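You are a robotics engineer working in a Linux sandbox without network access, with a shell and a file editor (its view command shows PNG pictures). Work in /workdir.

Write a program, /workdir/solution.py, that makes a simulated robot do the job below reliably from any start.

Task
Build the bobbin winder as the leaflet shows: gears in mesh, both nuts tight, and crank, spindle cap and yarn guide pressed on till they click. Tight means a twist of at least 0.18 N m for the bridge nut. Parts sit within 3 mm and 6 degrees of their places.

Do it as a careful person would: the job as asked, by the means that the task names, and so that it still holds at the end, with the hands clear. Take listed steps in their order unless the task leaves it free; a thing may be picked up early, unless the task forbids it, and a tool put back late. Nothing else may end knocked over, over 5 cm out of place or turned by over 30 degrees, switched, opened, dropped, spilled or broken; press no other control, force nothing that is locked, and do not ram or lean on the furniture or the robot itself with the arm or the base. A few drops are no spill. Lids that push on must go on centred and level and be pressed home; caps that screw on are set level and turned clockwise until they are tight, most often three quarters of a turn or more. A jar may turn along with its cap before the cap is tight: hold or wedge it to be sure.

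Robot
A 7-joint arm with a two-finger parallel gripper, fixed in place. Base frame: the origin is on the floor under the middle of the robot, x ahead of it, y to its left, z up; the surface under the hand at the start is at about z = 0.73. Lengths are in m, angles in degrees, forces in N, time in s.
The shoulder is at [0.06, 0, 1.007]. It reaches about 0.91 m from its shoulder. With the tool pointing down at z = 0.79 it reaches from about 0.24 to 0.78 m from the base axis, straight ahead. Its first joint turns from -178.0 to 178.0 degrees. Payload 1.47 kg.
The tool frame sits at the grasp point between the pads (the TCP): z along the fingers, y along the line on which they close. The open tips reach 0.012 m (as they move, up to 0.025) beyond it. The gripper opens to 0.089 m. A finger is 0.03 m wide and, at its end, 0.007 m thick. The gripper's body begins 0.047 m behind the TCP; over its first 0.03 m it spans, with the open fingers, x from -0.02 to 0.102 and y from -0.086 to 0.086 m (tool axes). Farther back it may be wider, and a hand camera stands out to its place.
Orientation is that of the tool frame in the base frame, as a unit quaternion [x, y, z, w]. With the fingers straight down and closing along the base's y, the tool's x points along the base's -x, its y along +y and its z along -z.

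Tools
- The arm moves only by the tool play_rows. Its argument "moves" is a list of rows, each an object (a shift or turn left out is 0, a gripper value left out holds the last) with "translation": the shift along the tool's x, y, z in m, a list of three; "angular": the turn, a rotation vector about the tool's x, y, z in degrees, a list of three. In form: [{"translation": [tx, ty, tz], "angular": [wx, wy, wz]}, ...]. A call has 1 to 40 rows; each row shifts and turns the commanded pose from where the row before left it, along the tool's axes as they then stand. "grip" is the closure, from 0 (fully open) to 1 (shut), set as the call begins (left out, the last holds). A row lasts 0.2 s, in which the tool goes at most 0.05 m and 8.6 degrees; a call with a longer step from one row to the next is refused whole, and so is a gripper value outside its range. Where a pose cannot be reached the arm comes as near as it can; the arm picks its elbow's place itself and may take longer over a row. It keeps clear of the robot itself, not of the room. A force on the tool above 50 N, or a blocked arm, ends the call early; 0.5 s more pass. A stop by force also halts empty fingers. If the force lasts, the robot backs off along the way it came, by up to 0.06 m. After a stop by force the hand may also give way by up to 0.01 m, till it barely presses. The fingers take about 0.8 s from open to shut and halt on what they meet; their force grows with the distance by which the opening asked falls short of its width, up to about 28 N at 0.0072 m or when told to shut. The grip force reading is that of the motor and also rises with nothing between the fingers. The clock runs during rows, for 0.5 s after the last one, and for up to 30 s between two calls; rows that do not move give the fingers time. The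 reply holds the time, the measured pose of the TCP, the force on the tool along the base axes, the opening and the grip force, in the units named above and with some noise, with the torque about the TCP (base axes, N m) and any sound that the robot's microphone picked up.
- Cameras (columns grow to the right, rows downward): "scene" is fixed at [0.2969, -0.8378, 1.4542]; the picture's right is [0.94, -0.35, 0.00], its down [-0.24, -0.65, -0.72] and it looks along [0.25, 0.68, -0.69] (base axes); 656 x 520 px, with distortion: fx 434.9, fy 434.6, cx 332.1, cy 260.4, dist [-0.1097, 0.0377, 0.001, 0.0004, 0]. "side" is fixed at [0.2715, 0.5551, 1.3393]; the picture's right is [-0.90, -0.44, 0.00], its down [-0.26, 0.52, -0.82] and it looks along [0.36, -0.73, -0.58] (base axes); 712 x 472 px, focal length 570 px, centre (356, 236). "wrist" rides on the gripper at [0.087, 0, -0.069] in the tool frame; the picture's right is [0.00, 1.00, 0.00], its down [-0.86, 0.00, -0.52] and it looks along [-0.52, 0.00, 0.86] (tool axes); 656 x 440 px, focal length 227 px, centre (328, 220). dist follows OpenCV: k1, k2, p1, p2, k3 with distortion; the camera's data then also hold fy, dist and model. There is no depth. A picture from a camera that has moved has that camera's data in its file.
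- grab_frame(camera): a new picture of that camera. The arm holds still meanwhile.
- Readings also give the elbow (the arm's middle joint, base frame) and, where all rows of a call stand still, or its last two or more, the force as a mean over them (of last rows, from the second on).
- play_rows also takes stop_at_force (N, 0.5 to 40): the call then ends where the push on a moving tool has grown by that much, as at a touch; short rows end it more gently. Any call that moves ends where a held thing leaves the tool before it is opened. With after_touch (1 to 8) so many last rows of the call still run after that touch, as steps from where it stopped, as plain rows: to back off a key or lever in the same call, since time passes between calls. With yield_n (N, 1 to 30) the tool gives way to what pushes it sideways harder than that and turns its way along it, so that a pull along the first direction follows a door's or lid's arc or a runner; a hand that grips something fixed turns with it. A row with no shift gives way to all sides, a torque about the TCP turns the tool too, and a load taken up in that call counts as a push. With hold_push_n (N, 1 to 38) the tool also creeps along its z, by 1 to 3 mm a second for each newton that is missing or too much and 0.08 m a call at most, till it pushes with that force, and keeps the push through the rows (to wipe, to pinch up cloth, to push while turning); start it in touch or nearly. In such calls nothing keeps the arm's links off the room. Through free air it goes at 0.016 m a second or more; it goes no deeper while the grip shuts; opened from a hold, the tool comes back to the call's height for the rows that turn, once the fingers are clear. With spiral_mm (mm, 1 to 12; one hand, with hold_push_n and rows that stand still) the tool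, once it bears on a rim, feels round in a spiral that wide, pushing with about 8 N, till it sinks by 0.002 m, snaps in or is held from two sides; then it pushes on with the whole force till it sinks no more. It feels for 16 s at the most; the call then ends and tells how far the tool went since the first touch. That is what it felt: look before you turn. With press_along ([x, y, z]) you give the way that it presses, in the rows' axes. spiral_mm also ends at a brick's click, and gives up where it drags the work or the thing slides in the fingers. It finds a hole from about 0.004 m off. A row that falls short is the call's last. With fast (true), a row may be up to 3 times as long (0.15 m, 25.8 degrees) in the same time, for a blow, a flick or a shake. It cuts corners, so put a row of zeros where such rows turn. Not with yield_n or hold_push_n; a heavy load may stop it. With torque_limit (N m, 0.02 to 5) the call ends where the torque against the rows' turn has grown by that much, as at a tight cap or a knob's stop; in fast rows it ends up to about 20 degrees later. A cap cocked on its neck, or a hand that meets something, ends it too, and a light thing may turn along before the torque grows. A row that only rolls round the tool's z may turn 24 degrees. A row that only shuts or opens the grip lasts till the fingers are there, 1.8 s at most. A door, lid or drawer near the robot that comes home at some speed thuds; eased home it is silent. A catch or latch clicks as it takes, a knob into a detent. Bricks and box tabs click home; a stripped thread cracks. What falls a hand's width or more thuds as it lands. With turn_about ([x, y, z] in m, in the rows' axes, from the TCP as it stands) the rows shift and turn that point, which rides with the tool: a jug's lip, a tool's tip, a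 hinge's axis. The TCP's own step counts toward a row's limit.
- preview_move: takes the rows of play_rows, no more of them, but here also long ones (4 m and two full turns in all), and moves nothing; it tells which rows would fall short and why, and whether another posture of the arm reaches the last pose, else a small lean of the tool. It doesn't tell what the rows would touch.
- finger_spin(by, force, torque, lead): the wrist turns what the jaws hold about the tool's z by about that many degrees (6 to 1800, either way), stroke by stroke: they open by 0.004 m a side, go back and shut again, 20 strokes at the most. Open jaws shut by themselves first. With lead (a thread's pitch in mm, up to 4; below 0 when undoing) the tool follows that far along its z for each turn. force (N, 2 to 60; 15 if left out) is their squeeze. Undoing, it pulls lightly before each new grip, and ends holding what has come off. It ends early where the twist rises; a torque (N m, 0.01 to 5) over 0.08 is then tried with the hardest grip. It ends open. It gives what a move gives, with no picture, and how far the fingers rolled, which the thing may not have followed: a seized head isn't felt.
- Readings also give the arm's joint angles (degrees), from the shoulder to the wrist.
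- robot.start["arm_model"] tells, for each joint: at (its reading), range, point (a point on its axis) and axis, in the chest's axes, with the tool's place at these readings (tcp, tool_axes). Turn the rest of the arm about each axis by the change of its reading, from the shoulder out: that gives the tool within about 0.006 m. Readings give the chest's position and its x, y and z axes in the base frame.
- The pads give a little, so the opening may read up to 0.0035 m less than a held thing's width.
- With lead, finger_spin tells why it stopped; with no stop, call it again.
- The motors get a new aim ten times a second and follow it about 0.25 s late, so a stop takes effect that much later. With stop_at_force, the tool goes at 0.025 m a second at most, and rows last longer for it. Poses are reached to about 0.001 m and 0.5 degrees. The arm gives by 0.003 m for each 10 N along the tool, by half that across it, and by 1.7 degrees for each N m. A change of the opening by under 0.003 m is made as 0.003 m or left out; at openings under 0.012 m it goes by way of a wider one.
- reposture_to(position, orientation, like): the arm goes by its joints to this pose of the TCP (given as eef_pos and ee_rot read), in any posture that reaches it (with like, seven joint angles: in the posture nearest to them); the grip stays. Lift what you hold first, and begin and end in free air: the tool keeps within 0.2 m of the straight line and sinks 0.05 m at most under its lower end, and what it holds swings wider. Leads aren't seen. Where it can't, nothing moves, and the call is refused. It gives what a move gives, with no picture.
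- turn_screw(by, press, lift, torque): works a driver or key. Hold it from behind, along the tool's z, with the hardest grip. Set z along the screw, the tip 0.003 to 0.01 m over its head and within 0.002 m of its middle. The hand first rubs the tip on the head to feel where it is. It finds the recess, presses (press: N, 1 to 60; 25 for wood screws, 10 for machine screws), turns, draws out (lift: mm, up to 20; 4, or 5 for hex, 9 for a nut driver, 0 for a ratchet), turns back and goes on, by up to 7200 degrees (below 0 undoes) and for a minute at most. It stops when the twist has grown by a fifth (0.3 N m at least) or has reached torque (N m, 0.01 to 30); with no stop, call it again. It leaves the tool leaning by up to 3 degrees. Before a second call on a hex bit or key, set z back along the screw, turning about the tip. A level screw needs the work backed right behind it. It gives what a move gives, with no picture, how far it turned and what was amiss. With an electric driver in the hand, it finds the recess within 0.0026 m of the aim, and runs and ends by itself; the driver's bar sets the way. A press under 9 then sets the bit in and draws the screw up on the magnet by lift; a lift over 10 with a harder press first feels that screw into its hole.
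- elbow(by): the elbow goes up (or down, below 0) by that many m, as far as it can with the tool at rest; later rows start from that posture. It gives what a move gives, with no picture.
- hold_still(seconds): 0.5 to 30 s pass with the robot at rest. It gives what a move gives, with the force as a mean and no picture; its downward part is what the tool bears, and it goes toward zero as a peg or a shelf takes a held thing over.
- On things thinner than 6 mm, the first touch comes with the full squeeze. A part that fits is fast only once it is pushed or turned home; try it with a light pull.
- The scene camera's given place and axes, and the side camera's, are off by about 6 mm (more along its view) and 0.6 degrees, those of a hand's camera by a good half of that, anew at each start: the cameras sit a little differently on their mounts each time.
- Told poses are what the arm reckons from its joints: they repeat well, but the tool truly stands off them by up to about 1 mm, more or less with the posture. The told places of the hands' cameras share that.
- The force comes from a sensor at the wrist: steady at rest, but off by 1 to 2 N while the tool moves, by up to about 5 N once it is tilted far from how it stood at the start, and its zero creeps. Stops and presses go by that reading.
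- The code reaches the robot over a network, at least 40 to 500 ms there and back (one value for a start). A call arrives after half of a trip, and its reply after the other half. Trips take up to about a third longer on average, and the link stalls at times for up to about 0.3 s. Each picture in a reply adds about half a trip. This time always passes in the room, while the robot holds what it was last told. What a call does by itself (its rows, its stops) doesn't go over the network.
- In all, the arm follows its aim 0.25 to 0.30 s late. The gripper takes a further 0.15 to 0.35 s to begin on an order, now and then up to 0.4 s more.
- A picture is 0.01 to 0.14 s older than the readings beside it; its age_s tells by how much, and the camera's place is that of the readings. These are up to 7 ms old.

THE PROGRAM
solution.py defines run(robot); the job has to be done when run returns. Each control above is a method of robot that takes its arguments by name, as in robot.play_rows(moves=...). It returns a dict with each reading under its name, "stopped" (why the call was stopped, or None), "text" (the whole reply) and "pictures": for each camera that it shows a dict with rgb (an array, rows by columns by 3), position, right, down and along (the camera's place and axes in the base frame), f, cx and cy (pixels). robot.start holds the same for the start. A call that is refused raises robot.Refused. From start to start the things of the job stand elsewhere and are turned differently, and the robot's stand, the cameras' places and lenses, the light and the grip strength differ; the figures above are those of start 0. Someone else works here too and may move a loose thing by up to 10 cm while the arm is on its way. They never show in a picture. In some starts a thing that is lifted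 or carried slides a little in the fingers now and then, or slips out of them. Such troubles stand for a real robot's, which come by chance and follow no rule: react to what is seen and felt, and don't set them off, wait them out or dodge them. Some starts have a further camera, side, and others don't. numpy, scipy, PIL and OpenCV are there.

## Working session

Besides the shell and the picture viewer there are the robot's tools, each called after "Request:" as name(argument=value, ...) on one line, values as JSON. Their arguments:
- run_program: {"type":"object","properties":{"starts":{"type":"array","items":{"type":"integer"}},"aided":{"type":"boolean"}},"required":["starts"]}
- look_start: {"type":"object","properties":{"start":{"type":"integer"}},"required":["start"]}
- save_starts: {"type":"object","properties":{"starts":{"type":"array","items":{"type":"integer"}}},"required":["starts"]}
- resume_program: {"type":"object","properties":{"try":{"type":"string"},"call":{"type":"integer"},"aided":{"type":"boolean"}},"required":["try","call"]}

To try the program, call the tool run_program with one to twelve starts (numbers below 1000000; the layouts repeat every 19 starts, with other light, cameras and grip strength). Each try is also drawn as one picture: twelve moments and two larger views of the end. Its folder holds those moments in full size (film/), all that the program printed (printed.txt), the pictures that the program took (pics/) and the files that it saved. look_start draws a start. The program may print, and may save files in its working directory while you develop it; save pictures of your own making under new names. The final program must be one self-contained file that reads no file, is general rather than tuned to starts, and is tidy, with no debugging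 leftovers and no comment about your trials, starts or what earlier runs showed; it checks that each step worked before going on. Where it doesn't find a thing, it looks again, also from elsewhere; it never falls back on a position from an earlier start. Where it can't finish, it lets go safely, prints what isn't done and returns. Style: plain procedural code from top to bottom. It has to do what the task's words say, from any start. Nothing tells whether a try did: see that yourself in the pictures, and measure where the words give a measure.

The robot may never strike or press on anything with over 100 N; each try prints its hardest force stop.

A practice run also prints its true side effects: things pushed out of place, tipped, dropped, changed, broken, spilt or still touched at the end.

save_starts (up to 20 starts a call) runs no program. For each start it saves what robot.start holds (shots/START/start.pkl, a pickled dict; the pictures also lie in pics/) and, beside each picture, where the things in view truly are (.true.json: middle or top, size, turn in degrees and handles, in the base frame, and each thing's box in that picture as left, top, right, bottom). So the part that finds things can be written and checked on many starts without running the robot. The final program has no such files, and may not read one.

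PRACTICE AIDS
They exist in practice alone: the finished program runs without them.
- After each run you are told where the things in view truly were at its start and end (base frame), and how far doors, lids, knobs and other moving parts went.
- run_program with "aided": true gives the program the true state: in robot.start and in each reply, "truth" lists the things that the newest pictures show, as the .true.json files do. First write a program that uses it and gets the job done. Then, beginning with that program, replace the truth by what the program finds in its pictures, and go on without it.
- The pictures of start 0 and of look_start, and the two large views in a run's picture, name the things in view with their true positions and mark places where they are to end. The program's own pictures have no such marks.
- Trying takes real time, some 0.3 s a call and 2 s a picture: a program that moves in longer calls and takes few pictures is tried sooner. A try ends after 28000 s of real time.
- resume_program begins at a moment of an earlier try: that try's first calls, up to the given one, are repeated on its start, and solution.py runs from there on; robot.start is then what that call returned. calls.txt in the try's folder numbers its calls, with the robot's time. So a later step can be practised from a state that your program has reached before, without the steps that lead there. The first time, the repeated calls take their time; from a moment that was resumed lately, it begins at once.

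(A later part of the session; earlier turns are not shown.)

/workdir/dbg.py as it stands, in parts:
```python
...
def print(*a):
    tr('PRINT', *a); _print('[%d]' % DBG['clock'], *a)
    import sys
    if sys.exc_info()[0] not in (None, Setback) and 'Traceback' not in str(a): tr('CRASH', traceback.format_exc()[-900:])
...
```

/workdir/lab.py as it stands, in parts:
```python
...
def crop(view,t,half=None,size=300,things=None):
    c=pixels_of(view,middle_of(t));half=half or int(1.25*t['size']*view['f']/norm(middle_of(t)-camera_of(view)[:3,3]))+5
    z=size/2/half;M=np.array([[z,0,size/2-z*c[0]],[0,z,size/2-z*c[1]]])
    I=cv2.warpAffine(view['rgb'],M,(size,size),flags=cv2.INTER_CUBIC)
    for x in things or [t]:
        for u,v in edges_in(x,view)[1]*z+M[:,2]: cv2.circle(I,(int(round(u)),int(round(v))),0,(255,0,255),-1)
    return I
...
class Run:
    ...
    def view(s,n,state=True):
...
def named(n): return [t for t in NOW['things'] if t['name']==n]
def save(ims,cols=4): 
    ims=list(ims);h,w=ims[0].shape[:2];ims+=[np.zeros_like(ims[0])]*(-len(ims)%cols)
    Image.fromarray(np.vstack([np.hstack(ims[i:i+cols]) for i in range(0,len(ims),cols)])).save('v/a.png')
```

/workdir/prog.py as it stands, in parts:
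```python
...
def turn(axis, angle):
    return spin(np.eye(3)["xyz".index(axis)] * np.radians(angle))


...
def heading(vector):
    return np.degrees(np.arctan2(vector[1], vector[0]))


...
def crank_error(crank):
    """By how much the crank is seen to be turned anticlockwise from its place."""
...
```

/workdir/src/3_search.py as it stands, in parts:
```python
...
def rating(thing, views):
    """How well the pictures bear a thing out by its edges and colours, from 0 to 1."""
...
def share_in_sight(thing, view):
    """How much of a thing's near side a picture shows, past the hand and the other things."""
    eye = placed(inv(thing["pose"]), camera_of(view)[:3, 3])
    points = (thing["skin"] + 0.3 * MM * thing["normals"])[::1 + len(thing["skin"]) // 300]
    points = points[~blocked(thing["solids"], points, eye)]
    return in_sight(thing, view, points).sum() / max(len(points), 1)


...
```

```bash
cd /workdir && cat src/4_motion.py src/5_plan.py
```

```text
# ------------------------------------------------------------------ the arm

STILL = {"translation": [0, 0, 0], "angular": [0, 0, 0]}
POINTING_DOWN = turn("x", 180)


class Setback(Exception):
    """A step didn't work, and has to be begun afresh."""


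def learn_arm(start):
    model = start["arm_model"]
    chest = shift(*start["chest position"])
    chest[:3, :3] = np.array(start["chest axes"]).T
    tool = shift(*model["tcp"])
    tool[:3, :3] = Rotation.from_matrix(np.array(model["tool_axes"]).T).as_matrix()
    NOW["arm"] = dict(at=np.array(model["at"]), range=np.array(model["range"]), tool=chest @ tool,
                      points=placed(chest, np.array(model["point"])),
                      axes=unit(np.array(model["axis"]) @ chest[:3, :3].T))
    NOW["shoulder"] = NOW["arm"]["points"][0]


def arm_at(joints):
    """The tool's pose at these joint angles, and a point and the direction of each joint's axis."""
    arm, pose, points, axes = NOW["arm"], np.eye(4), [], []
    for point, axis, angle in zip(arm["points"], arm["axes"], np.radians(joints - arm["at"])):
        points.append(placed(pose, point))
        axes.append(pose[:3, :3] @ axis)
        swing = spin(axis * angle)
        swing[:3, 3] = point - swing[:3, :3] @ point
        pose = pose @ swing
    return pose @ arm["tool"], np.array(points), np.array(axes)


def bearing_of(point):
    return heading(point - NOW["shoulder"])


def posture_for(pose):
    """Joint angles with the elbow straight up that reach a pose, or None."""
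    bearing = bearing_of(placed(pose, -0.2 * UP))
    roll = np.clip(wrapped(bearing - heading(pose[:, 0])), -165, 165)
    joints = np.array([bearing, 20, 0, 110, 0, 50, roll])
    low, high = NOW["arm"]["range"].T + [[5], [-5]]
    low[3] = 30
    for _ in range(25):
        reached, points, axes = arm_at(joints)
        miss = np.r_[pose[:3, 3] - reached[:3, 3], 0.3 * rotation_vector(pose @ inv(reached))]
        if norm(miss) < 0.3 * MM:
            return joints
        effect = np.vstack([np.cross(axes, reached[:3, 3] - points).T, 0.3 * axes.T])
        effect[:, 2] = 0
        step = effect.T @ np.linalg.solve(effect @ effect.T + 3e-5 * np.eye(6), miss)
        joints = np.clip(joints + np.degrees(step * min(1, 0.4 / np.abs(step).max())), low, high)
    return None


def hand_pose(point, azimuth, tilt=0):
    """The fingers lean by tilt toward the azimuth, and the camera is on that side."""
    return shift(*point) @ turn("z", azimuth) @ turn("y", -tilt) @ POINTING_DOWN


def between(start, goal, share):
    step = spin(share * rotation_vector(inv(start) @ goal))
    return shift(*share * (goal[:3, 3] - start[:3, 3])) @ start @ step


# ---------------------------------------------------------- keeping clear

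def gather_obstacles(without=None):
    """Collect the points to keep clear of, each with the slack that its doubt allows."""
    things = [thing for thing in NOW["things"] if thing is not without and thing is not NOW["held"]]
    sure = [placed(thing["pose"], thing["hull"]) for thing in things]
    for thing in [thing for thing in things if thing["name"] == "leaflet"]:
        rim = placed(thing["pose"], thing["rim"])
        sure += [rim - share * (rim[:, 2:] - TABLE) * UP for share in spaced(0, 1, 0.1)]
    sure = np.vstack([np.zeros((0, 3))] + sure)
    points = np.vstack([sure, NOW["clutter"]])
    slack = np.r_[np.zeros(len(sure)), np.where(NOW["clutter"][:, 2] < TABLE + 0.014, 8, 3) * MM]
    keep = np.unique(np.round(points / (3 * MM)).astype(int) @ [1, 1 << 12, 1 << 24], True)[1]
    NOW["obstacles"], NOW["slack"] = points[keep], slack[keep]
    NOW["tree"] = cKDTree(NOW["obstacles"])


def gaps_to_hand(local, opening):
    """Distances of points in the tool frame from the hand; below 0 inside it."""
    boxes = hand_boxes(opening)
    out = np.maximum(boxes[:, 0::2] - local[:, None], local[:, None] - boxes[:, 1::2])
    return (norm(out.clip(0), axis=2) + out.max(2).clip(None, 0)).min(1)


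def hand_clearance(pose, opening):
    local = placed(inv(pose), NOW["obstacles"])
    near = (np.abs(local - [0.027, 0, -0.13]) < [0.115, 0.12, 0.19]).all(1)
    return np.min(gaps_to_hand(local[near], opening) + NOW["slack"][near], initial=0.03)


def arm_clearance(joints):
    """How far the wrist and the forearm stay from the obstacles."""
    pose, points, axes = arm_at(joints)
    spine = np.vstack([line(points[5], points[5] - 0.3 * axes[4], 0.03)[0],
                       line(points[5], placed(pose, -0.24 * UP), 0.03)[0], points[5]])
    return NOW["tree"].query(spine, distance_upper_bound=0.1)[0].min() - 0.062


def lowest_point(pose, opening):
    return placed(pose, corners_of(hand_boxes(opening)))[..., 2].min() - TABLE


def load_clearance(pose, opening):
    """How far the hand and what it holds stay from the obstacles and the table."""
    gap = min(hand_clearance(pose, opening), lowest_point(pose, opening))
    if NOW["held"]:
        load = placed(pose @ NOW["held"]["in hand"], NOW["held"]["hull"][::5])
        gap = min(gap, load[:, 2].min() - TABLE,
                  NOW["tree"].query(load, distance_upper_bound=0.03)[0].min())
    return gap


# ------------------------------------------------------------------ moving

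def note(reply):
    """Keep the readings of a reply; a part that has left the fingers is a setback."""
    hand = shift(*reply["eef_pos"])
    hand[:3, :3] = Rotation.from_quat(reply["ee_rot"]).as_matrix()
    NOW.update(hand=hand, joints=np.array(reply["joint angles"]), opening=reply["opening"],
               twist=np.array(reply["wrist_torque"]) @ hand[:3, 2], stopped=reply.get("stopped"))
    sounds = [row for row in reply.get("text", "").splitlines() if row.startswith("heard")]
    NOW["clicked"] |= any("snap" in sound or "click" in sound for sound in sounds)
    thing = NOW["held"]
    if thing:
        thing["pose"] = hand @ thing["in hand"]
        if NOW["opening"] < 0.4 * thing["width"]:
            NOW["held"] = None
            lose(thing)
            raise Setback(f"the {thing['name']} slipped out of the fingers")


def lose(thing):
    """Forget where a thing is, but for where to begin looking for it."""
    NOW["things"] = [other for other in NOW["things"] if other is not thing]
    NOW["lost"][thing["name"]] = middle_of(thing)
    NOW["in doubt"] = True


def play(rows, **options):
    for first in range(0, len(rows), 40):
        note(NOW["robot"].play_rows(moves=rows[first:first + 40], **options))
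        if NOW["stopped"]:
            break


def move(goal, step=0.04, pause=1, **options):
    """Take the tool straight from where it is measured to be to the goal."""
    way = inv(NOW["hand"]) @ goal
    count = int(max(norm(way[:3, 3]) / step, np.degrees(norm(rotation_vector(way))) / 7)) + 1
    poses = [between(np.eye(4), way, share) for share in np.linspace(0, 1, count + 1)]
    steps = [inv(a) @ b for a, b in zip(poses, poses[1:])]
    play([{"translation": row[:3, 3].tolist(), "angular": np.degrees(rotation_vector(row)).tolist()}
          for row in steps] + [STILL] * pause, **options)


def reach(goal, tries=2):
    """Move to the goal, and make up for what the arm falls short by."""
    for _ in range(tries):
        miss = inv(NOW["hand"]) @ goal
        if norm(miss[:3, 3]) < 0.7 * MM and norm(rotation_vector(miss)) < np.radians(0.3):
            return
        move(goal, 0.015, 2)


def feel_way(goal, force=4, step=2.5 * MM):
    """Move slowly till the goal or a touch, and tell how far short of the goal that is."""
    way = unit(goal[:3, 3] - NOW["hand"][:3, 3])
    move(goal, step, 2, stop_at_force=force)
    return (goal[:3, 3] - NOW["hand"][:3, 3]) @ way


def set_opening(opening):
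    grip = float(np.clip(1 - opening / WIDEST, 0, 1))
    if grip != NOW["grip"]:
        NOW["grip"] = grip
        play([STILL], grip=grip)
    if opening > 0 and abs(NOW["opening"] - opening) > 4 * MM:
        play([STILL] * 4, grip=grip)


def swing_to(pose, joints, halvings=2):
    """Go by the joints; a way that is refused as too wide a swing is taken in halves."""
    try:
        note(NOW["robot"].reposture_to(
            position=pose[:3, 3].tolist(), like=joints.tolist(),
            orientation=Rotation.from_matrix(pose[:3, :3]).as_quat().tolist()))
    except NOW["robot"].Refused as refusal:
        if not halvings:
            raise Setback(f"the arm refused a move ({refusal})")
        halfway = (NOW["joints"] + joints) / 2
        swing_to(arm_at(halfway)[0], halfway, halvings - 1)
        swing_to(pose, joints, halvings - 1)
    if norm(NOW["hand"][:3, 3] - pose[:3, 3]) > 0.012:
        raise Setback(f"the arm stopped on its way ({NOW['stopped']})")


def raised(pose, height):
    """A pose taken up to this height, and in toward the shoulder as far as it has to be."""
    inward = unit((NOW["shoulder"] - pose[:3, 3]) * [1, 1, 0])
    for distance in (0, 0.015, 0.03, 0.06, -0.03, 0.1, -0.07):
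        higher = shift(*inward * distance + UP * max(0, height - pose[2, 3])) @ pose
        joints = posture_for(higher)
        if joints is not None:
            return higher, joints
    return None, None


def travel(goal, opening=None):
    """Go up, over and down to the goal, as low as leaves room all the way."""
    gather_obstacles()
    start, width = NOW["hand"], max(NOW["opening"], opening or 0)
    at_ends = load_clearance(start, NOW["opening"]), load_clearance(goal, opening or width)
    for rise in (0, 0.02, 0.045, 0.075, 0.11, 0.15, 0.2, 0.26):
        height = max(start[2, 3], goal[2, 3]) + rise
        (first, joints_up), (last, joints_over) = raised(start, height), raised(goal, height)
        if height < start[2, 3] + 2 * MM:
            first, joints_up = start, NOW["joints"]
        if first is None or last is None:
            continue
        shares = np.linspace(0, 1, 3 + int(np.abs(joints_over - joints_up).max() / 2.5))
        postures = [joints_up + share * (joints_over - joints_up) for share in shares]
        upright = [(start, first, NOW["opening"], at_ends[0]),
                   (goal, last, opening or width, at_ends[1])]
        if (all(arm_clearance(joints) > 0.005 and load_clearance(arm_at(joints)[0], width) > 0.02
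                for joints in postures)
                and all(load_clearance(between(low, high, share), wide) > min(gap - MM, 3 * MM)
                        for low, high, wide, gap in upright for share in spaced(0, 1, 0.12))):
            break
    else:
        raise Setback("there is no free way for the arm")
    if first is not start:
        move(first, pause=0)
    if opening is not None:
        set_opening(opening)
    swing_to(last, joints_over)
    move(goal, pause=2)


def look():
    picture = NOW["robot"].grab_frame(camera="wrist")["pictures"]["wrist"]
    return prepared(picture, NOW["hand"], NOW["opening"])


# ------------------------------------------------------- choosing a grasp

def grip_between(width, closing, *lines):
    touches = [np.linspace(a, b, 9) * MM for a, b in lines]
    return dict(width=width * MM, closing=np.array(closing, float), touches=touches)


def grip_across(width, z0, z1):
    return grip_between(width, (0, 1, 0), [(0, 0, z0), (0, 0, z1)])


def grip_along(length, x=0):
    return grip_between(length, (0, 0, 1), [(x - 2, 0, length / 2), (x + 2, 0, length / 2)])


def bridge_grips(*places):
    return [grip_between(36, (1, 0, 0), [(0, y, 3.5), (0, y, 10)]) for y in places]


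# Where the pads may hold each part. The first grip is the one that it is fitted with.
GRIPS = {
    "double gear": [grip_across(18, 28, 37)],
    "spindle gear": [grip_across(7.8, 98, 128), grip_across(17.2, 20, 50)],
    "large gear": [grip_across(17.5, 42, 66)],
    "spacer": [grip_across(18, 25, 38)],
    "bridge": bridge_grips(0, 40, -40),
    "nut": [grip_across(26, 4.5, 12)],
    "crank": [grip_across(24, 5, 16),
              grip_between(65, (1, 0, 0), [(-12, 0, 12), (-12, 0, 16)],
                           [(53.6, 0, 18), (53.6, 0, 24)]),
              grip_between(16, (0, 0, 1), [(0, -8, 8), (0, 8, 8)])],
    "drive collar": [grip_across(30, 4, 12)],
    "bobbin": [grip_across(40, 54, 66)],
    "spindle cap": [grip_across(22, 5, 14)],
    "tension disc": [grip_across(32, 3.5, 9)],
    "yarn guide": [grip_across(16, 28, 42), grip_along(66)],
    "tension weight": [grip_across(24, 7.5, 16)],
}
# More grips, to get a part out of an awkward place.
SPARE_GRIPS = {
    "double gear": [grip_along(37)],
    "spindle gear": [grip_across(7.8, 58, 84)],
    "large gear": [grip_across(17, 1, 10)],
    "spacer": [grip_across(18, 12, 26), grip_along(38)],
    "bridge": bridge_grips(75, -75, 105, -105),
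    "nut": [grip_along(12)],
    "crank": [grip_between(18.6, closing, [(44.3, 0, 19), (44.3, 0, 33)])
              for closing in ((1, 0, 0), (0, 1, 0))] + [grip_along(40, 44.3)],
    "drive collar": [grip_along(12)],
    "bobbin": [grip_across(15, 26, 40), grip_along(66)],
    "spindle cap": [grip_along(18)],
    "tension disc": [grip_along(9)],
    "yarn guide": [grip_across(16, 14, 28)],
    "tension weight": [grip_along(18)],
}
TILTS = (0, 15, -15, 25, -25, 35, -35, 45, -45, 55, -55)
PICK_ROOM, RELEASE_ROOM, HOVER = 14 * MM, 8 * MM, 0.09


def stands(pose):
    return abs(pose[2, 2]) > 0.985


def is_small(thing):
    return thing["size"] < 0.018


def twins_of(thing):
    """The poses in which a thing would look as it does, in groups that differ by a turn about
    the vertical alone. A round thing's y is level in all of them."""
    pose = thing["pose"]
    if thing["period"] == 360:
        return [[pose]]
    if stands(pose):
        return [[pose @ turn("z", angle) for angle in range(0, 360, 15)]]
    ends = [pose] + [flipped(thing)] * (thing["name"] in EITHER_WAY_UP)
    return [[end @ turn("z", heading(-end[2, :3]))] for end in ends]


def turned_like(thing, earlier):
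    """A thing's pose, and for a round thing the one of its twins nearest to an earlier pose."""
    if thing["period"] == 360:
        return thing["pose"]
    change = inv(thing["pose"]) @ earlier
    return thing["pose"] @ turn("z", heading([change[0, 0] + change[1, 1],
                                              change[1, 0] - change[0, 1]]))


def pad_places(thing, grip, axes, stances):
    """The tool's pose in a part's frame with these axes that gives the pads the best hold, with
    the hand off the part's other places and off the table in all the stances, and its cost.
    For an awkward part, poses to either side of that follow."""
    tip, touches = fingertip(grip["width"]), [touch @ axes[:3, :3] for touch in grip["touches"]]
    offsets = lattice(np.arange(-20, 21), [0], np.arange(-36, 25, 0.5))
    places = np.vstack(touches).mean(0) + offsets * MM
    holds = []
    for touch in touches:
        x, _, z = np.moveaxis(touch - places[:, None], 2, 0)
        side = 0.015 - np.abs(x)
        margin = np.minimum(side, np.minimum(tip - z, z - tip + 0.038))
        holds.append(((margin / (2 * MM)).clip(0, 1) * (1 + 10 * side - (tip - z))).mean(1))
    corners = np.vstack([corners_of(hand_boxes(grip["width"] + room)).reshape(-1, 3)
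                         for room in (0, PICK_ROOM)])
    for stance in stances:
        rise = (stance @ axes)[2]
        holds.append(9 * (places @ rise[:3] + rise[3] + (corners @ rise[:3]).min() > 1.4 * MM))
    hull = thing["hull"][::3] @ axes[:3, :3]
    for aside in (0, -6, 6, -11, 11) if thing["awkward"] else (0,):
        hold = np.min(holds, 0) * (offsets[:, 0] == aside if aside else 1)
        good = np.argsort(-hold)[:np.sum(hold > 0.4)]
        for k in good[::1 + len(good) // (6 if aside else 50)]:
            if all(gaps_to_hand(hull - places[k], grip["width"] + room).min() > MM
                   for room in (4 * MM, PICK_ROOM)):
                yield axes @ shift(*places[k]), 6 * (1 - min(hold[k], 1)) + abs(aside) / 3
                break


def grasps_of(thing, grips, goal, steepest):
    """Ways to take a thing such that the hand leans by no more than steepest once it is in the
    goal stance, the handiest first."""
    grasps = []
    floors = bottom_of(thing) + np.array([1, 8, 15]) * MM if thing["awkward"] else [TABLE]
    for twins, floor in product(twins_of(thing), floors):
        stance = shift(z=-floor) @ twins[0]
        for grip, side, tilt in product(grips, (1, -1), TILTS):
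            down = -np.sign(stance[2, 2]) * UP if stands(stance) else -stance[2, :3]
            y, axes = side * grip["closing"], np.eye(4)
            if abs(y @ down) > 0.6 or abs(y @ goal[2, :3]) > 0.2:
                continue
            if thing["awkward"]:
                down = unit(down - y * (y @ down))
            y = unit(y - down * (y @ down))
            axes[:3, :3] = np.array([np.cross(y, down), y, down]).T
            axes = axes @ turn("y", tilt)
            lean = angle_between((goal @ axes)[:3, 2], -UP)
            if lean > steepest:
                continue
            off = thing["skin"].mean(0) - np.vstack(grip["touches"]).mean(0)
            lever = abs(off @ np.cross(y, stance[2, :3])) / MM
            for (tool, cost), twin in product(pad_places(thing, grip, axes, [stance, goal]), twins):
                hand = twin @ tool
                roll = abs(wrapped(heading(hand[:, 0]) - bearing_of(hand[:3, 3])))
                # With the camera on the low side of the hand, it sees the part at a flat angle.
                flat = max(0, -np.degrees(np.arcsin(hand[2, 0])) - 25)
                cost += max(abs(tilt), lean) / 15 + (roll / 90) ** 2 + flat / 4 + lever / 12
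                if flat < 15:
                    grasps.append(dict(twin=twin, tool=tool, width=grip["width"], cost=cost * MM))
    return sorted(grasps, key=lambda grasp: grasp["cost"])


def merit_of(poses, opening):
    """The room that the hand has at these poses, less something for a strained arm."""
    merit = 0.012
    for pose in poses:
        merit = min(merit, hand_clearance(pose, opening))
        if merit < 2.5 * MM:
            return None
    postures = [posture_for(pose) for pose in (poses[0], poses[-1])]
    if any(joints is None or arm_clearance(joints) < 0 for joints in postures):
        return None
    strain = max(max(0, 65 - joints[3]) / 5 + max(0, 15 - abs(joints[5])) / 3
                 + max(0, abs(joints[6]) - 140) / 8 + abs(joints[4]) / 45 for joints in postures)
    return merit - strain * MM


def best_of(options, judge):
    """The option with the most merit for its cost; options come cheapest first."""
    best, best_worth = None, -np.inf
    for option in options:
        if 0.012 - option["cost"] < best_worth + 0.5 * MM:
            break
        merit = judge(option)
        if merit is not None and merit - option["cost"] > best_worth:
            best, best_worth = option, merit - option["cost"]
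    return best


def approach_of(hand):
    return [hand @ shift(z=-back) for back in (0, 0.015, 0.035, 0.06, HOVER)]


def pick_merit(grasp):
    """The merit of a grasp, less if one like it has failed and none if two have. Where room is
    short, the fingers open less for it."""
    hand = grasp["twin"] @ grasp["tool"]
    poses = approach_of(hand)
    failures = sum(norm(placed(hand - other, 0.02 * UP)) < 0.015
                   and abs(hand[:3, 1] @ other[:3, 1]) > 0.85 for other in NOW["failed grasps"])
    for room, doubt in ((PICK_ROOM, 0), (PICK_ROOM / 2, 5 * MM)) if failures < 2 else ():
        grasp["opening"] = grasp["width"] + room
        merit = merit_of(poses[:-1] + [shift(z=0.03) @ hand] + poses[-1:], grasp["opening"])
        if merit is not None:
            return merit - doubt - 8 * MM * failures
    return None


def way_down(target, tool, width, height, yaws):
    """The best yaw about the target's z at which to lower a held part to it from a height."""
    options = []
    for yaw in yaws:
        pose = turned_about(target[:3, 3], turn("z", yaw)) @ target
        hand = pose @ tool
        roll = abs(wrapped(heading(hand[:, 0]) - bearing_of(hand[:3, 3])))
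        options.append(dict(yaw=yaw, pose=pose, hand=hand, cost=(roll / 90) ** 2 * MM))

    def judge(option):
        above = [shift(z=rise) @ option["hand"] for rise in spaced(0, height, 0.015)]
        option["merit"] = merit_of(approach_of(option["hand"])[:4] + above, width + RELEASE_ROOM)
        return option["merit"]

    return best_of(sorted(options, key=lambda option: option["cost"]), judge)


def free_spots(thing):
    """Roomy places on the table within easy reach, the handiest first."""
    spots = lattice(*[spaced(*span, 0.02) for span in WORK_AREA.T], [TABLE])
    tall = NOW["obstacles"][NOW["slack"] < 5 * MM]
    room = np.minimum(cKDTree(tall[:, :2]).query(spots[:, :2])[0], NOW["table"][cells_of(spots)])
    radius = norm((spots - NOW["shoulder"])[:, :2], axis=1)
    worth = (room.clip(0, 0.11) - (np.abs(radius - 0.51) - 0.07).clip(0)
             - 0.1 * norm(spots - middle_of(thing), axis=1))
    worth[room < norm(thing["hull"][:, :2] - thing["middle"][:2], axis=1).max() + 0.025] = -9
    chosen = []
    while len(chosen) < 3 and worth.max() > -1:
        chosen.append(spots[np.argmax(worth)])
        worth[norm(spots - chosen[-1], axis=1) < 0.09] = -9
    return chosen


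def grasp_to_fit(thing, step):
    """A grasp with which a thing can go straight to its place in the winder, or None."""
    guide, known = thing["name"] == "yarn guide", {}
    if thing["awkward"] or not (stands(thing["pose"]) or guide):
        return None

    def judge(grasp):
        merit = pick_merit(grasp)
        key = grasp["tool"].tobytes()
        if merit is not None and key not in known:
            known[key] = way_in(step, grasp["tool"], grasp["width"])
        return None if merit is None or known[key] is None else min(merit, known[key]["merit"])

    stance = shift(z=-12.5 * MM) if guide else UPRIGHT
    return best_of(grasps_of(thing, GRIPS[thing["name"]][:1], stance, 56 if guide else 1), judge)


def ways_to_move(thing, stance):
    """Grasps of a thing, each with a pose in this stance to set it down in."""
    grips = GRIPS[thing["name"]] + SPARE_GRIPS[thing["name"]] * thing["awkward"]
    # A small part can only be turned over if it is let go a little above the table.
    fall = shift(z=7 * MM * is_small(thing))
    grasps, spots = grasps_of(thing, grips, fall @ stance, 56), free_spots(thing)
    for _ in range(3):
        grasp = best_of(grasps, pick_merit)
        for spot in spots if grasp else ():
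            yaws = range(0, 360, 15)
            while down := way_down(shift(*spot) @ stance, grasp["tool"], grasp["width"] + 6 * MM,
                                   0.03, yaws):
                yield dict(grasp, down=down["pose"])
                yaws = [yaw for yaw in yaws if abs(wrapped(yaw - down["yaw"])) > 70]
        grasps = [other for other in grasps if grasp and other["tool"] is not grasp["tool"]]


def grasp_to_move(thing, step, hops=2):
    """A grasp, with a pose to set the thing down in, that brings it nearer to being fitted."""
    ready = max(thing["rests"], key=lambda rest: rest[2, 2])
    for grasp in ways_to_move(thing, ready):
        if grasp_to_fit(dict(thing, pose=grasp["down"], awkward=False), step):
            return grasp
    for stance in thing["rests"] * (hops > 1):
        for grasp in islice(ways_to_move(thing, stance), 4):
            if grasp_to_move(dict(thing, pose=grasp["down"], awkward=False), step, hops - 1):
                return grasp
    return None


def way_to_push(thing):
    """Where the shut fingers begin and end a push that gives a thing more room, or None."""
    hull, length = placed(thing["pose"], thing["hull"]), 0.03 + thing["size"] / 2
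    centre = shift(*middle_of(thing)[:2], bottom_of(thing) + 3 * MM + fingertip(0))
    pushes = []
    for angle, azimuth in product(range(0, 360, 15), (0, 90, 180, 270)):
        lane = centre @ turn("z", heading(thing["pose"][:, 1]) + angle)
        x, y, _ = placed(inv(lane), hull).T
        rear = x[np.abs(y) < 0.02].min()
        poses = [lane @ hand_pose([along, 0, 0], azimuth)
                 for along in np.linspace(rear - 0.026, rear - 0.01 + length, 8)]
        gaps = [NOW["tree"].query(hull[::5] + share * length * lane[:3, 0])[0]
                for share in (0.3, 0.6, 1)]
        crowding = np.mean(1 / np.clip(gaps, MM, 0.04))
        pushes.append((crowding, approach_of(poses[0])[::-1] + poses))
    for _, poses in sorted(pushes, key=lambda push: push[0]):
        if merit_of(poses, 0) is not None:
            return poses[-8], poses[-1]
    return None


# ------------------------------------------------------------- the leaflet

def step_of(name, at, seat, entry, yaw=0, loose=0.0, let_go=None, press_at=0):
    """Heights over the table, in mm: seat, of the part's foot at the end; entry, of what it is
    threaded on; let_go, where the hand has to stop. It stays loose mm higher till it is made
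    fast, and may be pressed home press_at mm over its foot."""
    return {"name": name, "place": shift(*np.r_[at, seat] * MM) @ turn("z", yaw),
            "entry": (entry - seat) * MM, "loose": loose * MM, "falls": let_go is not None,
            "rest": ((let_go or seat) - seat + loose) * MM, "press at": press_at * MM}


STEPS = [
    step_of("double gear", DOUBLE_PIN, 10, 40),
    step_of("spindle gear", SPINDLE_PIN, 10, 40),
    step_of("large gear", LARGE_PIN, 10, 40),
    step_of("spacer", FAR_STUD, 10, 72),
    step_of("spacer", NEAR_STUD, 10, 72),
    step_of("bridge", (0, 26.5), 48, 151),
    step_of("nut", FAR_STUD, 58, 72, loose=5.8),
    step_of("nut", NEAR_STUD, 58, 72, loose=5.8),
    step_of("crank", LARGE_PIN, 76, 87, yaw=-90, loose=1.5, press_at=16),
    step_of("drive collar", SPINDLE_PIN, 62, 151, let_go=92),
    step_of("bobbin", SPINDLE_PIN, 74, 151),
    step_of("spindle cap", SPINDLE_PIN, 141, 151, loose=1.3, press_at=18),
    step_of("tension disc", POST, 40, 72),
    step_of("yarn guide", SOCKET, 12, 25.5, loose=1, press_at=66),
    step_of("tension weight", POST, 49, 72),
]


def place_of(step):
    return NOW["base"]["pose"] @ step["place"]


def way_in(step, tool, width):
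    """How the hand best stands when it brings a part to its place, or None."""
    keyed = KIT[step["name"]]["period"] == 360
    yaws = [0] if keyed else np.arange(0, 360, 15) - heading(tool[:, 1])
    return way_down(shift(z=step["rest"]) @ place_of(step), tool, width,
                    step["entry"] - step["rest"] + 0.03, yaws)
```

```bash
cd /workdir && cat src/1_shapes.py
```

```text
"""Build the bobbin winder with the arm, by wrist camera and by touch.

Poses are 4 x 4 matrices. Lengths are in metres, save for the drawings of
the parts, which are in millimetres. Angles are in degrees.
"""
from itertools import islice, product

import cv2
import numpy as np
from numpy.linalg import inv, norm
from scipy import ndimage
from scipy.spatial import cKDTree
from scipy.spatial.transform import Rotation

MM = 0.001
TABLE = 0.73
UP = np.array([0.0, 0.0, 1.0])

# The robot, its last readings and what it has seen so far.
NOW = {}


# ---------------------------------------------------------------- geometry

def shift(x=0.0, y=0.0, z=0.0):
    pose = np.eye(4)
    pose[:3, 3] = x, y, z
    return pose


def spin(vector):
    """The turn by a rotation vector given in radians."""
    pose = np.eye(4)
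    pose[:3, :3] = cv2.Rodrigues(np.array(vector, float))[0]
    return pose


def turn(axis, angle):
    return spin(np.eye(3)["xyz".index(axis)] * np.radians(angle))


def placed(pose, points):
    return points @ pose[:3, :3].T + pose[:3, 3]


def turned_about(point, rotation):
    return shift(*point) @ rotation @ shift(*-np.asarray(point))


def rotation_vector(pose):
    return Rotation.from_matrix(pose[:3, :3]).as_rotvec()


def heading(vector):
    return np.degrees(np.arctan2(vector[1], vector[0]))


def angle_between(a, b):
    return np.degrees(np.arccos(np.clip(a @ b / norm(a) / norm(b), -1, 1)))


def wrapped(angle, period=360):
    return (angle + period / 2) % period - period / 2


def unit(vectors):
    return vectors / np.maximum(norm(vectors, axis=-1, keepdims=True), 1e-12)


def lattice(*axes):
    return np.stack(np.meshgrid(*axes, indexing="ij"), -1).reshape(-1, len(axes))


def spaced(low, high, step):
    """Middles of equal pieces, about step long, between low and high."""
    count = max(1, round(abs(high - low) / step))
    return low + (np.arange(count) + 0.5) * (high - low) / count


# ------------------------------------------------------ drawings of the kit

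def lathe(colour, *profile, at=(0, 0)):
    """A round body along z, from the (z, radius) pairs of its profile."""
    return [dict(form="cone", colour=colour, at=np.array(at) * MM,
                 z=np.array([z0, z1]) * MM, r=np.array([r0, r1]) * MM)
            for (z0, r0), (z1, r1) in zip(profile, profile[1:]) if z1 > z0]


def slab(colour, x, y, z):
    low, high = np.array([x, y, z]).T * MM
    return [dict(form="box", colour=colour, low=low, high=high)]


def bore(z, radius, at=(0, 0)):
    return [dict(form="bore", at=np.array(at) * MM, z=z * MM, r=radius * MM)]


def wheel(colour, z0, z1, count, root, tip):
    tooth = np.array([[root, -2.1, z1], [tip, -1, z1], [tip, 1, z1], [root, 2.1, z1]]) * MM
    teeth = [dict(form="tooth", corners=placed(turn("z", 360 * k / count), tooth))
             for k in range(count)]
    return lathe(colour, (z0, root), (z1, root)) + teeth


def washer(colour, height, radius, hole):
    return lathe(colour, (0, radius), (height, radius)) + bore(0, hole) + bore(height, hole)


def circle(at, z, radius, step):
    """Points round a level circle, and the outward direction at each."""
    angles = spaced(0, 2 * np.pi, step / max(radius, step))
    out = np.c_[np.cos(angles), np.sin(angles), 0 * angles]
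    return np.r_[at, z] + radius * out, out


def line(a, b, step):
    """Points along a line, and its direction at each."""
    share = spaced(0, 1, step / norm(b - a))[:, None]
    return a + share * (b - a), np.tile(unit(b - a), (len(share), 1))


def sharp_edges(piece, step):
    if piece["form"] == "tooth":
        return [line(a, b, 2.5 * MM) for a, b in zip(piece["corners"], piece["corners"][1:])]
    if piece["form"] == "box":
        corners = lattice(*zip(piece["low"], piece["high"]))
        return [line(a, b, step) for a in corners for b in corners
                if (a < b).sum() == 1 and (a == b).sum() == 2]
    rims = [circle(piece["at"], z, r, min(step, r / 2))
            for z, r in zip(np.atleast_1d(piece["z"]), np.atleast_1d(piece["r"]))]
    return [(points, np.cross(UP, out)) for points, out in rims]


def skin_of(piece, step):
    """Patches of points on a solid piece, each with its normals."""
    if piece["form"] == "box":
        patches = []
        for axis, (side, sign) in [(k, s) for k in range(3) for s in (("low", -1), ("high", 1))]:
            spans = [spaced(a, b, step) for a, b in zip(piece["low"], piece["high"])]
            spans[axis] = [piece[side][axis]]
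            points = lattice(*spans)
            patches.append((points, np.tile(sign * np.eye(3)[axis], (len(points), 1))))
        return patches
    patches = [circle(piece["at"], z, np.interp(z, piece["z"], piece["r"]), step)
               for z in spaced(*piece["z"], step)]
    for z, radius, sign in zip(piece["z"], piece["r"], (-1, 1)):
        for r in spaced(0, radius, step):
            points = circle(piece["at"], z, r, step)[0]
            patches.append((points, np.tile(sign * UP, (len(points), 1))))
    return patches


def blocked(solids, points, eye, slack=0.2 * MM):
    """Which points the solids hide from the eye."""
    length = norm(eye - points, axis=1)
    ray = (eye - points) / length[:, None]
    ray[np.abs(ray) < 1e-9] = 1e-9
    hidden = np.zeros(len(points), bool)
    for solid in solids:
        if solid["form"] == "box":
            a, b = (solid["low"] + slack - points) / ray, (solid["high"] - slack - points) / ray
            hidden |= (np.minimum(a, b).max(1).clip(0)
                       < np.minimum(np.maximum(a, b).min(1), length))
            continue
        a, b = [(z - points[:, 2]) / ray[:, 2] for z in solid["z"]]
        first, last = np.minimum(a, b).clip(slack), np.minimum(np.maximum(a, b), length)
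        taper = (solid["r"][1] - solid["r"][0]) / (solid["z"][1] - solid["z"][0])
        off = points[:, :2] - solid["at"]
        radius = solid["r"][0] - slack + taper * (points[:, 2] - solid["z"][0])
        square = (ray[:, :2] ** 2).sum(1) - (taper * ray[:, 2]) ** 2
        linear = (off * ray[:, :2]).sum(1) - radius * taper * ray[:, 2]
        nearest = np.clip(-linear / np.where(np.abs(square) < 1e-9, 1e-9, square), first, last)
        inside = np.min([square * t * t + 2 * linear * t for t in (first, last, nearest)], 0)
        hidden |= (first < last) & (inside + (off ** 2).sum(1) < radius ** 2)
    return hidden


def inside_of(solids, points):
    return blocked(solids, points, points + 0.3 * MM * UP, 1e-5)


def laid_down(kind, stance):
    """The pose in which a part, turned to a stance, has its middle over the origin and its
    lowest point level with that."""
    centre = placed(stance, kind["middle"])
    return shift(-centre[0], -centre[1], -placed(stance, kind["hull"])[:, 2].min()) @ stance


def drawing(pieces, rests=(np.eye(4),), period=0, step=2.5 * MM):
    """Edges, skin and resting poses of a part. After a turn by period about
    its z it looks the same; period 0 stands for a round part."""
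    solids = [piece for piece in pieces if piece["form"] in ("cone", "box")]
    for solid in solids:
        solid["outline"] = np.vstack([points for points, _ in sharp_edges(solid, 3 * step)])
    edges = [edge for piece in pieces for edge in sharp_edges(piece, step * 0.6)]
    patches = [(points, normals, np.full(len(points), solid["colour"]))
               for solid in solids for points, normals in skin_of(solid, step)]
    skin, normals, colours = [np.concatenate(column) for column in zip(*patches)]
    bare = ~blocked(solids, skin + 0.3 * MM * normals, skin + 0.6 * MM * normals, 1e-5)
    for hole in [piece for piece in pieces if piece["form"] == "bore"]:
        bare &= norm(skin - np.r_[hole["at"], hole["z"]], axis=1) > hole["r"] + MM
    rim, tangents = [np.concatenate(column) for column in zip(*edges)]
    hull = np.vstack([rim, skin[bare]])
    low, high = hull.min(0), hull.max(0)
    middle = np.r_[(low + high)[:2] / 2 if period == 360 else (0, 0), (low + high)[2] / 2]
    kind = dict(solids=solids, rim=rim, tangents=tangents, skin=skin[bare], normals=normals[bare],
                colours=colours[bare], hull=hull, middle=middle, period=period, spacing=step,
                size=norm(hull - middle, axis=1).max())
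    return dict(kind, rests=[laid_down(kind, rest) for rest in rests])


# Places on the base plate, whose y runs from the tension post to the far stud.
FAR_STUD, LARGE_PIN, DOUBLE_PIN, SPINDLE_PIN, NEAR_STUD = [
    (0, y) for y in (135, 72, 12, -40.5, -82)]
SOCKET, POST = (28, -130), (-28, -130)

UPRIGHT, UPSIDE_DOWN, ON_SIDE = np.eye(4), turn("y", 180), turn("y", 90)

# The holes of the bridge and of the cap count threefold, since they alone tell their ends apart.
KIT = {
    "base": drawing(
        slab("green", (-52, 52), (-155, 155), (0, 10))
        + [piece for at in (LARGE_PIN, DOUBLE_PIN, SPINDLE_PIN)
           for piece in lathe("steel", (10, 2.5), (40, 2.5), at=at)]
        + [piece for at in (FAR_STUD, NEAR_STUD)
           for piece in lathe("steel", (10, 2.5), (55, 2.5), (55, 3), (71.5, 3), at=at)]
        + lathe("green", (10, 11), (25.5, 11), at=SOCKET) + bore(25.5, 4, SOCKET)
        + lathe("green", (10, 10.5), (40, 10.5), at=POST)
        + lathe("steel", (40, 3), (71.5, 3), at=POST),
        period=360, step=5 * MM),
    "leaflet": drawing(
        slab("paper", (-0.5, 0.5), (-210, 210), (0, 297)),
        [turn("y", 28.4)], period=360, step=8 * MM),
    "bridge": drawing(
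        slab("beech", (-18, 18), (-122, 122), (0, 10))
        + [piece for z in (0, 10)
           for y, r in ((108.5, 3.5), (45.5, 9.9), (-67, 9.9), (-108.5, 3.5))
           for piece in 3 * bore(z, r, (0, y))],
        period=360, step=4 * MM),
    "large gear": drawing(
        wheel("red", 13, 22.4, 36, 41.8, 46.8) + lathe("red", (0, 8.5), (13, 8.5))
        + lathe("red", (22.4, 8.5), (66, 8.5)) + lathe("steel", (66, 5), (74.5, 5), (77, 3.8)),
        [UPRIGHT, turn("y", 127)], period=10, step=3 * MM),
    "double gear": drawing(
        wheel("white", 0, 10, 30, 34.4, 39.5) + wheel("white", 10, 24, 12, 12, 16.5)
        + lathe("white", (24, 9), (37, 9)) + bore(0, 3) + bore(37, 3),
        [UPRIGHT, turn("y", 138)], period=60, step=3 * MM),
    "spindle gear": drawing(
        wheel("brass", 0, 10, 12, 12, 16.5) + lathe("brass", (10, 8.6), (52, 8.6))
        + lathe("steel", (52, 3.9), (131, 3.9), (131, 2.5), (141, 2.5)),
        [UPRIGHT, turn("y", 96)], period=30),
    "crank": drawing(
        lathe("black", (0, 12), (16, 12)) + bore(0, 5.2)
        + slab("black", (10, 51), (-6.4, 6.4), (0, 7))
        + lathe("brown", (7, 6.4), (17.4, 9.3), (34.2, 9.3), (40, 5.5), at=(44.3, 0)),
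        [turn("y", 4.3) @ turn("x", 90), turn("y", 4.3) @ turn("x", -90), UPRIGHT], period=360),
    "yarn guide": drawing(
        lathe("steel", (0, 2.5), (12, 2.5))
        + lathe("white", (12, 8), (44, 8), (51, 4.3), (62, 9), (66, 4.6)),
        [turn("y", 89)]),
    "bobbin": drawing(
        lathe("birch", (0, 20), (4, 20), (4, 7.5), (62, 7.5), (62, 20), (66, 20))
        + bore(0, 4.2) + bore(66, 4.2), [UPRIGHT, ON_SIDE]),
    "spacer": drawing(washer("black", 38, 9, 3), [UPRIGHT, ON_SIDE]),
    "drive collar": drawing(washer("orange", 12, 15, 4), [UPRIGHT, ON_SIDE]),
    "tension disc": drawing(washer("steel", 9, 16, 3.3)),
    "nut": drawing(
        lathe("steel", (0, 7), (4, 7), (4, 13), (12, 13)) + bore(0, 3) + bore(12, 3),
        [UPRIGHT, ON_SIDE, UPSIDE_DOWN]),
    "tension weight": drawing(
        lathe("brown", (0, 12), (16, 12), (18, 10)) + bore(0, 3.2) + bore(18, 3.2),
        [UPRIGHT, ON_SIDE, UPSIDE_DOWN]),
    "spindle cap": drawing(
        lathe("blue", (0, 11), (14, 11), (18, 7)) + 3 * bore(0, 2.7),
        [UPRIGHT, ON_SIDE, UPSIDE_DOWN]),
}
EITHER_WAY_UP = ("bridge", "spacer", "bobbin", "tension disc")


def thing_at(name, pose):
    return dict(KIT[name], name=name, pose=pose, fitted=False, trusted=False, awkward=False,
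                strayed=name in NOW["lost"])


def middle_of(thing):
    return placed(thing["pose"], thing["middle"])


def flipped(thing):
    return thing["pose"] @ turned_about(thing["middle"], UPSIDE_DOWN)


def bottom_of(thing):
    return placed(thing["pose"], thing["hull"])[:, 2].min()


# ---------------------------------------------------------------- the hand

WIDEST = 0.0889


def fingertip(opening):
    """How far the fingertips stand beyond the TCP."""
    return np.sqrt(0.055 ** 2 - (0.035465 - (WIDEST - opening) / 2) ** 2) - 0.030039


def hand_boxes(opening):
    """The hand as boxes in the tool frame: rows of x0, x1, y0, y1, z0, z1."""
    tip, half = fingertip(opening), opening / 2
    boxes = []
    for x, y0, y1, z0, z1 in ((0.015, half, half + 0.007, tip - 0.042, tip),
                              (0.011, half, half + 0.0125, tip - 0.042, tip - 0.006),
                              (0.014, half, half + 0.022, tip - 0.055, tip - 0.04),
                              (0.013, half, max(half + 0.042, 0.05), -0.078, tip - 0.052)):
        boxes += [(-x, x, y0, y1, z0, z1), (-x, x, -y1, -y0, z0, z1)]
    return np.array(boxes + [(-0.027, 0.027, -0.05, 0.05, -0.10, -0.047),
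                             (-0.038, 0.038, -0.05, 0.05, -0.29, -0.10),
                             (-0.056, -0.03, -0.018, 0.018, -0.13, -0.092),
                             (0.073, 0.11, -0.016, 0.016, -0.11, -0.072),
                             (0.03, 0.08, -0.01, 0.01, -0.135, -0.09)])


def corners_of(boxes):
    return boxes[:, lattice([0, 1], [2, 3], [4, 5])]
```

```bash
cd /workdir && export OMP_NUM_THREADS=1 OPENBLAS_NUM_THREADS=1 && cat > t33.py <<'E'
from lab import *
ims=[]
for d in sorted(glob.glob('runs/03[0123]*')):
    R=Run(d)
    ns=[v['n'] for v in R.V if any(a=='crank' and c for a,b,c in v['things'])][:2]
    for n in ns:
        v=R.view(n); c=named('crank')[0]; seat=c['pose']
        T=[t for t in v['truth'] if t['name']=='crank']
        globals()['look']=lambda: v
        e=crank_error(c)
        out=[]
        for a in range(-30,31,10):
            c['pose']=seat@turn('z',a)
            out.append('%.2f'%rating(c,[v]))
        c['pose']=seat
        print(d[5:],n,'err %.1f'%e,*out,'true',T and T[0]['yaw'],'seat %.1f'%heading(seat[:,0]), 'hand az %.0f'%heading(v['hand'][:,0]), 'sight %.2f'%share_in_sight(c,v))
        if abs(e)>20: ims.append(crop(v,c,size=400))
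save(ims[:8])
E
python t33.py
```

```text
Traceback (most recent call last):
  File "/workdir/t33.py", line 10, in <module>
    e=crank_error(c)
  File "<string>", line 1885, in crank_error
  File "<string>", line 1034, in look
KeyError: 'robot'
```

```bash
cd /workdir && export OMP_NUM_THREADS=1 OPENBLAS_NUM_THREADS=1 && sed -i "s/globals()\['look'\]=lambda: v/lab.look=lambda: v/; 1i import lab" t33.py && python t33.py
```

```text
030_start101 506 err 0.4 0.36 0.37 0.38 0.60 0.41 0.36 0.37 true -90.0 seat -89.9 hand az -90 sight 1.00
030_start101 511 err 0.5 0.57 0.63 0.62 0.70 0.47 0.35 0.30 true -90.0 seat -89.9 hand az 75 sight 0.49
030_start102 495 err -1.9 0.44 0.38 0.38 0.62 0.35 0.32 0.41 true -92.0 seat -89.9 hand az 90 sight 1.00
030_start102 500 err -1.7 0.32 0.34 0.41 0.55 0.36 0.31 0.30 true -92.0 seat -89.9 hand az 15 sight 1.00
030_start107 556 err 0.5 0.45 0.39 0.42 0.71 0.41 0.41 0.50 true -89.0 seat -90.0 hand az 90 sight 1.00
030_start107 561 err 0.5 0.29 0.33 0.40 0.53 0.39 0.35 0.34 true -89.0 seat -90.0 hand az -0 sight 1.00
030_start109 486 err 0.6 0.44 0.39 0.41 0.68 0.41 0.38 0.47 true -89.0 seat -90.0 hand az 90 sight 1.00
030_start109 491 err 0.5 0.33 0.32 0.37 0.51 0.33 0.28 0.31 true -89.0 seat -90.0 hand az 30 sight 1.00
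030_start111 549 err 0.4 0.43 0.36 0.35 0.67 0.35 0.35 0.44 true -90.0 seat -90.0 hand az 90 sight 1.00
030_start111 554 err 0.1 0.30 0.34 0.40 0.58 0.38 0.33 0.32 true -90.0 seat -90.0 hand az -0 sight 1.00
030_start112 714 err -1.6 0.45 0.39 0.43 0.61 0.39 0.37 0.46 true -91.0 seat -90.0 hand az 90 sight 1.00
030_start112 719 err -1.3 0.30 0.34 0.39 0.46 0.36 0.30 0.31 true -91.0 seat -90.0 hand az 0 sight 1.00
030_start113 506 err -0.7 0.39 0.36 0.36 0.50 0.35 0.34 0.41 true -91.0 seat -90.0 hand az 90 sight 1.00
030_start113 511 err -1.0 0.32 0.29 0.36 0.48 0.33 0.27 0.27 true -91.0 seat -90.0 hand az 30 sight 1.00
031_start115 475 err 0.5 0.47 0.42 0.43 0.71 0.41 0.39 0.47 true -89.0 seat -90.0 hand az 90 sight 1.00
031_start115 480 err 0.6 0.27 0.30 0.37 0.54 0.36 0.32 0.32 true -89.0 seat -90.0 hand az -0 sight 1.00
031_start116 486 err 0.3 0.35 0.35 0.37 0.60 0.41 0.35 0.37 true -90.0 seat -90.0 hand az -90 sight 1.00
031_start116 491 err -0.1 0.27 0.30 0.34 0.62 0.36 0.31 0.30 true -90.0 seat -90.0 hand az 0 sight 1.00
031_start117 514 err -1.6 0.40 0.35 0.36 0.46 0.33 0.33 0.39 true -91.0 seat -90.0 hand az 90 sight 1.00
031_start117 519 err -2.2 0.29 0.32 0.37 0.43 0.34 0.29 0.29 true -91.0 seat -90.0 hand az -0 sight 1.00
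031_start118 543 err -0.1 0.48 0.40 0.40 0.69 0.38 0.36 0.44 true -90.0 seat -90.0 hand az 90 sight 1.00
031_start118 548 err 0.9 0.30 0.34 0.37 0.52 0.41 0.41 0.38 true -90.0 seat -90.0 hand az -45 sight 1.00
031_start119 523 err -0.9 0.39 0.31 0.32 0.59 0.32 0.29 0.37 true -91.0 seat -90.0 hand az 90 sight 1.00
031_start119 528 err -0.9 0.27 0.32 0.36 0.52 0.37 0.32 0.30 true -91.0 seat -90.0 hand az -0 sight 1.00
031_start123 477 err -1.3 0.41 0.37 0.39 0.51 0.36 0.34 0.43 true -91.0 seat -90.1 hand az 90 sight 1.00
031_start123 482 err -1.3 0.31 0.34 0.41 0.52 0.38 0.33 0.29 true -91.0 seat -90.1 hand az 0 sight 1.00
031_start124 521 err 4.3 0.37 0.32 0.33 0.45 0.34 0.33 0.41 true -85.0 seat -89.1 hand az 91 sight 1.00
031_start124 526 err 4.0 0.27 0.31 0.36 0.53 0.43 0.33 0.33 true -85.0 seat -89.1 hand az 1 sight 1.00
031_start129 549 err 1.0 0.43 0.41 0.45 0.67 0.45 0.41 0.45 true -89.0 seat -90.1 hand az -90 sight 1.00
031_start129 554 err 0.2 0.62 0.63 0.54 0.64 0.40 0.36 0.30 true -89.0 seat -90.1 hand az 60 sight 0.77
032_start115 99 err -13.1 0.32 0.38 0.48 0.36 0.37 0.41 0.45 true -103.0 seat -90.0 hand az 74 sight 0.97
032_start115 102 err -13.1 0.42 0.38 0.55 0.33 0.30 0.27 0.32 true -103.0 seat -90.0 hand az 90 sight 1.00
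032_start116 118 err 6.8 0.37 0.34 0.32 0.35 0.41 0.32 0.36 true -83.0 seat -90.1 hand az 95 sight 1.00
032_start116 121 err 6.8 0.32 0.27 0.30 0.34 0.38 0.32 0.37 true -83.0 seat -90.1 hand az 90 sight 1.00
032_start118 121 err -7.1 0.36 0.34 0.49 0.36 0.32 0.34 0.37 true -97.0 seat -90.0 hand az 82 sight 1.00
032_start118 124 err -6.7 0.28 0.29 0.41 0.39 0.31 0.31 0.28 true -97.0 seat -90.0 hand az -90 sight 1.00
032_start124 167 err 14.7 0.45 0.39 0.36 0.36 0.37 0.37 0.30 true -75.0 seat -90.0 hand az 105 sight 0.94
032_start124 170 err 14.5 0.34 0.26 0.29 0.31 0.41 0.42 0.41 true -75.0 seat -90.0 hand az 90 sight 1.00
033_start120 474 err -3.3 0.30 0.30 0.39 0.44 0.33 0.32 0.30 true -94.0 seat -89.9 hand az -90 sight 1.00
033_start120 477 err -3.8 0.43 0.41 0.40 0.45 0.35 0.38 0.44 true -94.0 seat -89.9 hand az 90 sight 1.00
033_start121 952 err -2.1 0.47 0.45 0.43 0.55 0.40 0.38 0.44 true -92.0 seat -90.3 hand az 90 sight 1.00
033_start121 955 err -2.2 0.48 0.46 0.42 0.53 0.40 0.40 0.45 true -92.0 seat -90.3 hand az 89 sight 1.00
033_start122 675 err -0.5 0.31 0.29 0.35 0.39 0.28 0.32 0.38 true -91.0 seat -89.9 hand az 90 sight 1.00
033_start122 680 err -0.3 0.23 0.22 0.33 0.41 0.27 0.23 0.26 true -91.0 seat -89.9 hand az -89 sight 1.00
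033_start125 716 err 2.8 0.46 0.39 0.40 0.54 0.41 0.39 0.45 true -87.0 seat -90.0 hand az 90 sight 1.00
033_start125 719 err -32.1 0.49 0.42 0.39 0.53 0.43 0.39 0.47 true -87.0 seat -90.0 hand az 90 sight 1.00
033_start126 729 err 0.4 0.37 0.32 0.32 0.54 0.33 0.32 0.41 true -90.0 seat -90.0 hand az 90 sight 1.00
033_start126 732 err 0.3 0.32 0.34 0.37 0.52 0.37 0.31 0.33 true -90.0 seat -90.0 hand az -90 sight 1.00
033_start127 442 err 1.1 0.45 0.36 0.37 0.68 0.39 0.37 0.46 true -89.0 seat -89.9 hand az 90 sight 1.00
033_start127 445 err 1.1 0.44 0.36 0.37 0.66 0.38 0.37 0.47 true -89.0 seat -89.9 hand az 90 sight 1.00
```

```bash
cd /workdir && export OMP_NUM_THREADS=1 OPENBLAS_NUM_THREADS=1 && cat > t34.py <<'E'
import lab
from lab import *
ims=[]
for d in ['033_start125','033_start122']:
    R=Run(d)
    ns=[v['n'] for v in R.V if any(a=='crank' and c for a,b,c in v['things'])][:7]
    for n in ns:
        v=R.view(n); c=named('crank')[0]; seat=c['pose']
        T=[t for t in v['truth'] if t['name']=='crank']
        lab.look=lambda: v
        e=crank_error(c)
        print(d,n,'err %.1f'%e,'true',T and (T[0]['yaw'],T[0]['centre'],T[0]['tilt']),'seat',seat[:3,3], 'hand az %.0f'%heading(v['hand'][:,0]))
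        if abs(e)>20 and len(ims)<4:
            ims.append(crop(v,c,size=450,half=70)); c['pose']=seat@turn('z',e); ims.append(crop(v,c,size=450,half=70)); c['pose']=seat
save(ims,2)
E
python t34.py
```

```text
033_start125 716 err 2.8 true (-87.0, [0.564, 0.163, 0.827], 0) seat [0.5631 0.182  0.8075] hand az 90
033_start125 719 err -32.1 true (-87.0, [0.564, 0.163, 0.827], 0) seat [0.5631 0.182  0.8075] hand az 90
033_start125 720 err -32.2 true (-87.0, [0.564, 0.163, 0.827], 0) seat [0.5631 0.182  0.8075] hand az 90
033_start125 730 err -31.2 true (-55.0, [0.574, 0.166, 0.827], 0) seat [0.5631 0.182  0.8075] hand az 90
033_start125 731 err -31.2 true (-55.0, [0.574, 0.166, 0.827], 0) seat [0.5631 0.182  0.8075] hand az 90
033_start125 739 err -31.4 true (-55.0, [0.574, 0.166, 0.827], 0) seat [0.5631 0.182  0.8075] hand az 90
033_start125 740 err -31.4 true (-55.0, [0.574, 0.166, 0.827], 0) seat [0.5631 0.182  0.8075] hand az 90
033_start122 675 err -0.5 true (-91.0, [0.561, 0.062, 0.827], 0) seat [0.5632 0.0828 0.8075] hand az 90
033_start122 680 err -0.3 true (-91.0, [0.561, 0.062, 0.827], 0) seat [0.5632 0.0828 0.8075] hand az -89
033_start122 683 err 0.1 true (-91.0, [0.561, 0.062, 0.827], 0) seat [0.5632 0.0828 0.8075] hand az 1
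033_start122 686 err -2.7 true (-91.0, [0.561, 0.062, 0.827], 0) seat [0.5632 0.0828 0.8075] hand az 1
033_start122 689 err -0.5 true (-91.0, [0.561, 0.062, 0.827], 0) seat [0.5632 0.0828 0.8075] hand az 91
033_start122 696 err 28.8 true (-91.0, [0.561, 0.062, 0.827], 0) seat [0.5614 0.0825 0.8075] hand az 91
033_start122 705 err -30.2 true (-120.0, [0.551, 0.065, 0.827], 0) seat [0.5614 0.0825 0.8075] hand az 90
```

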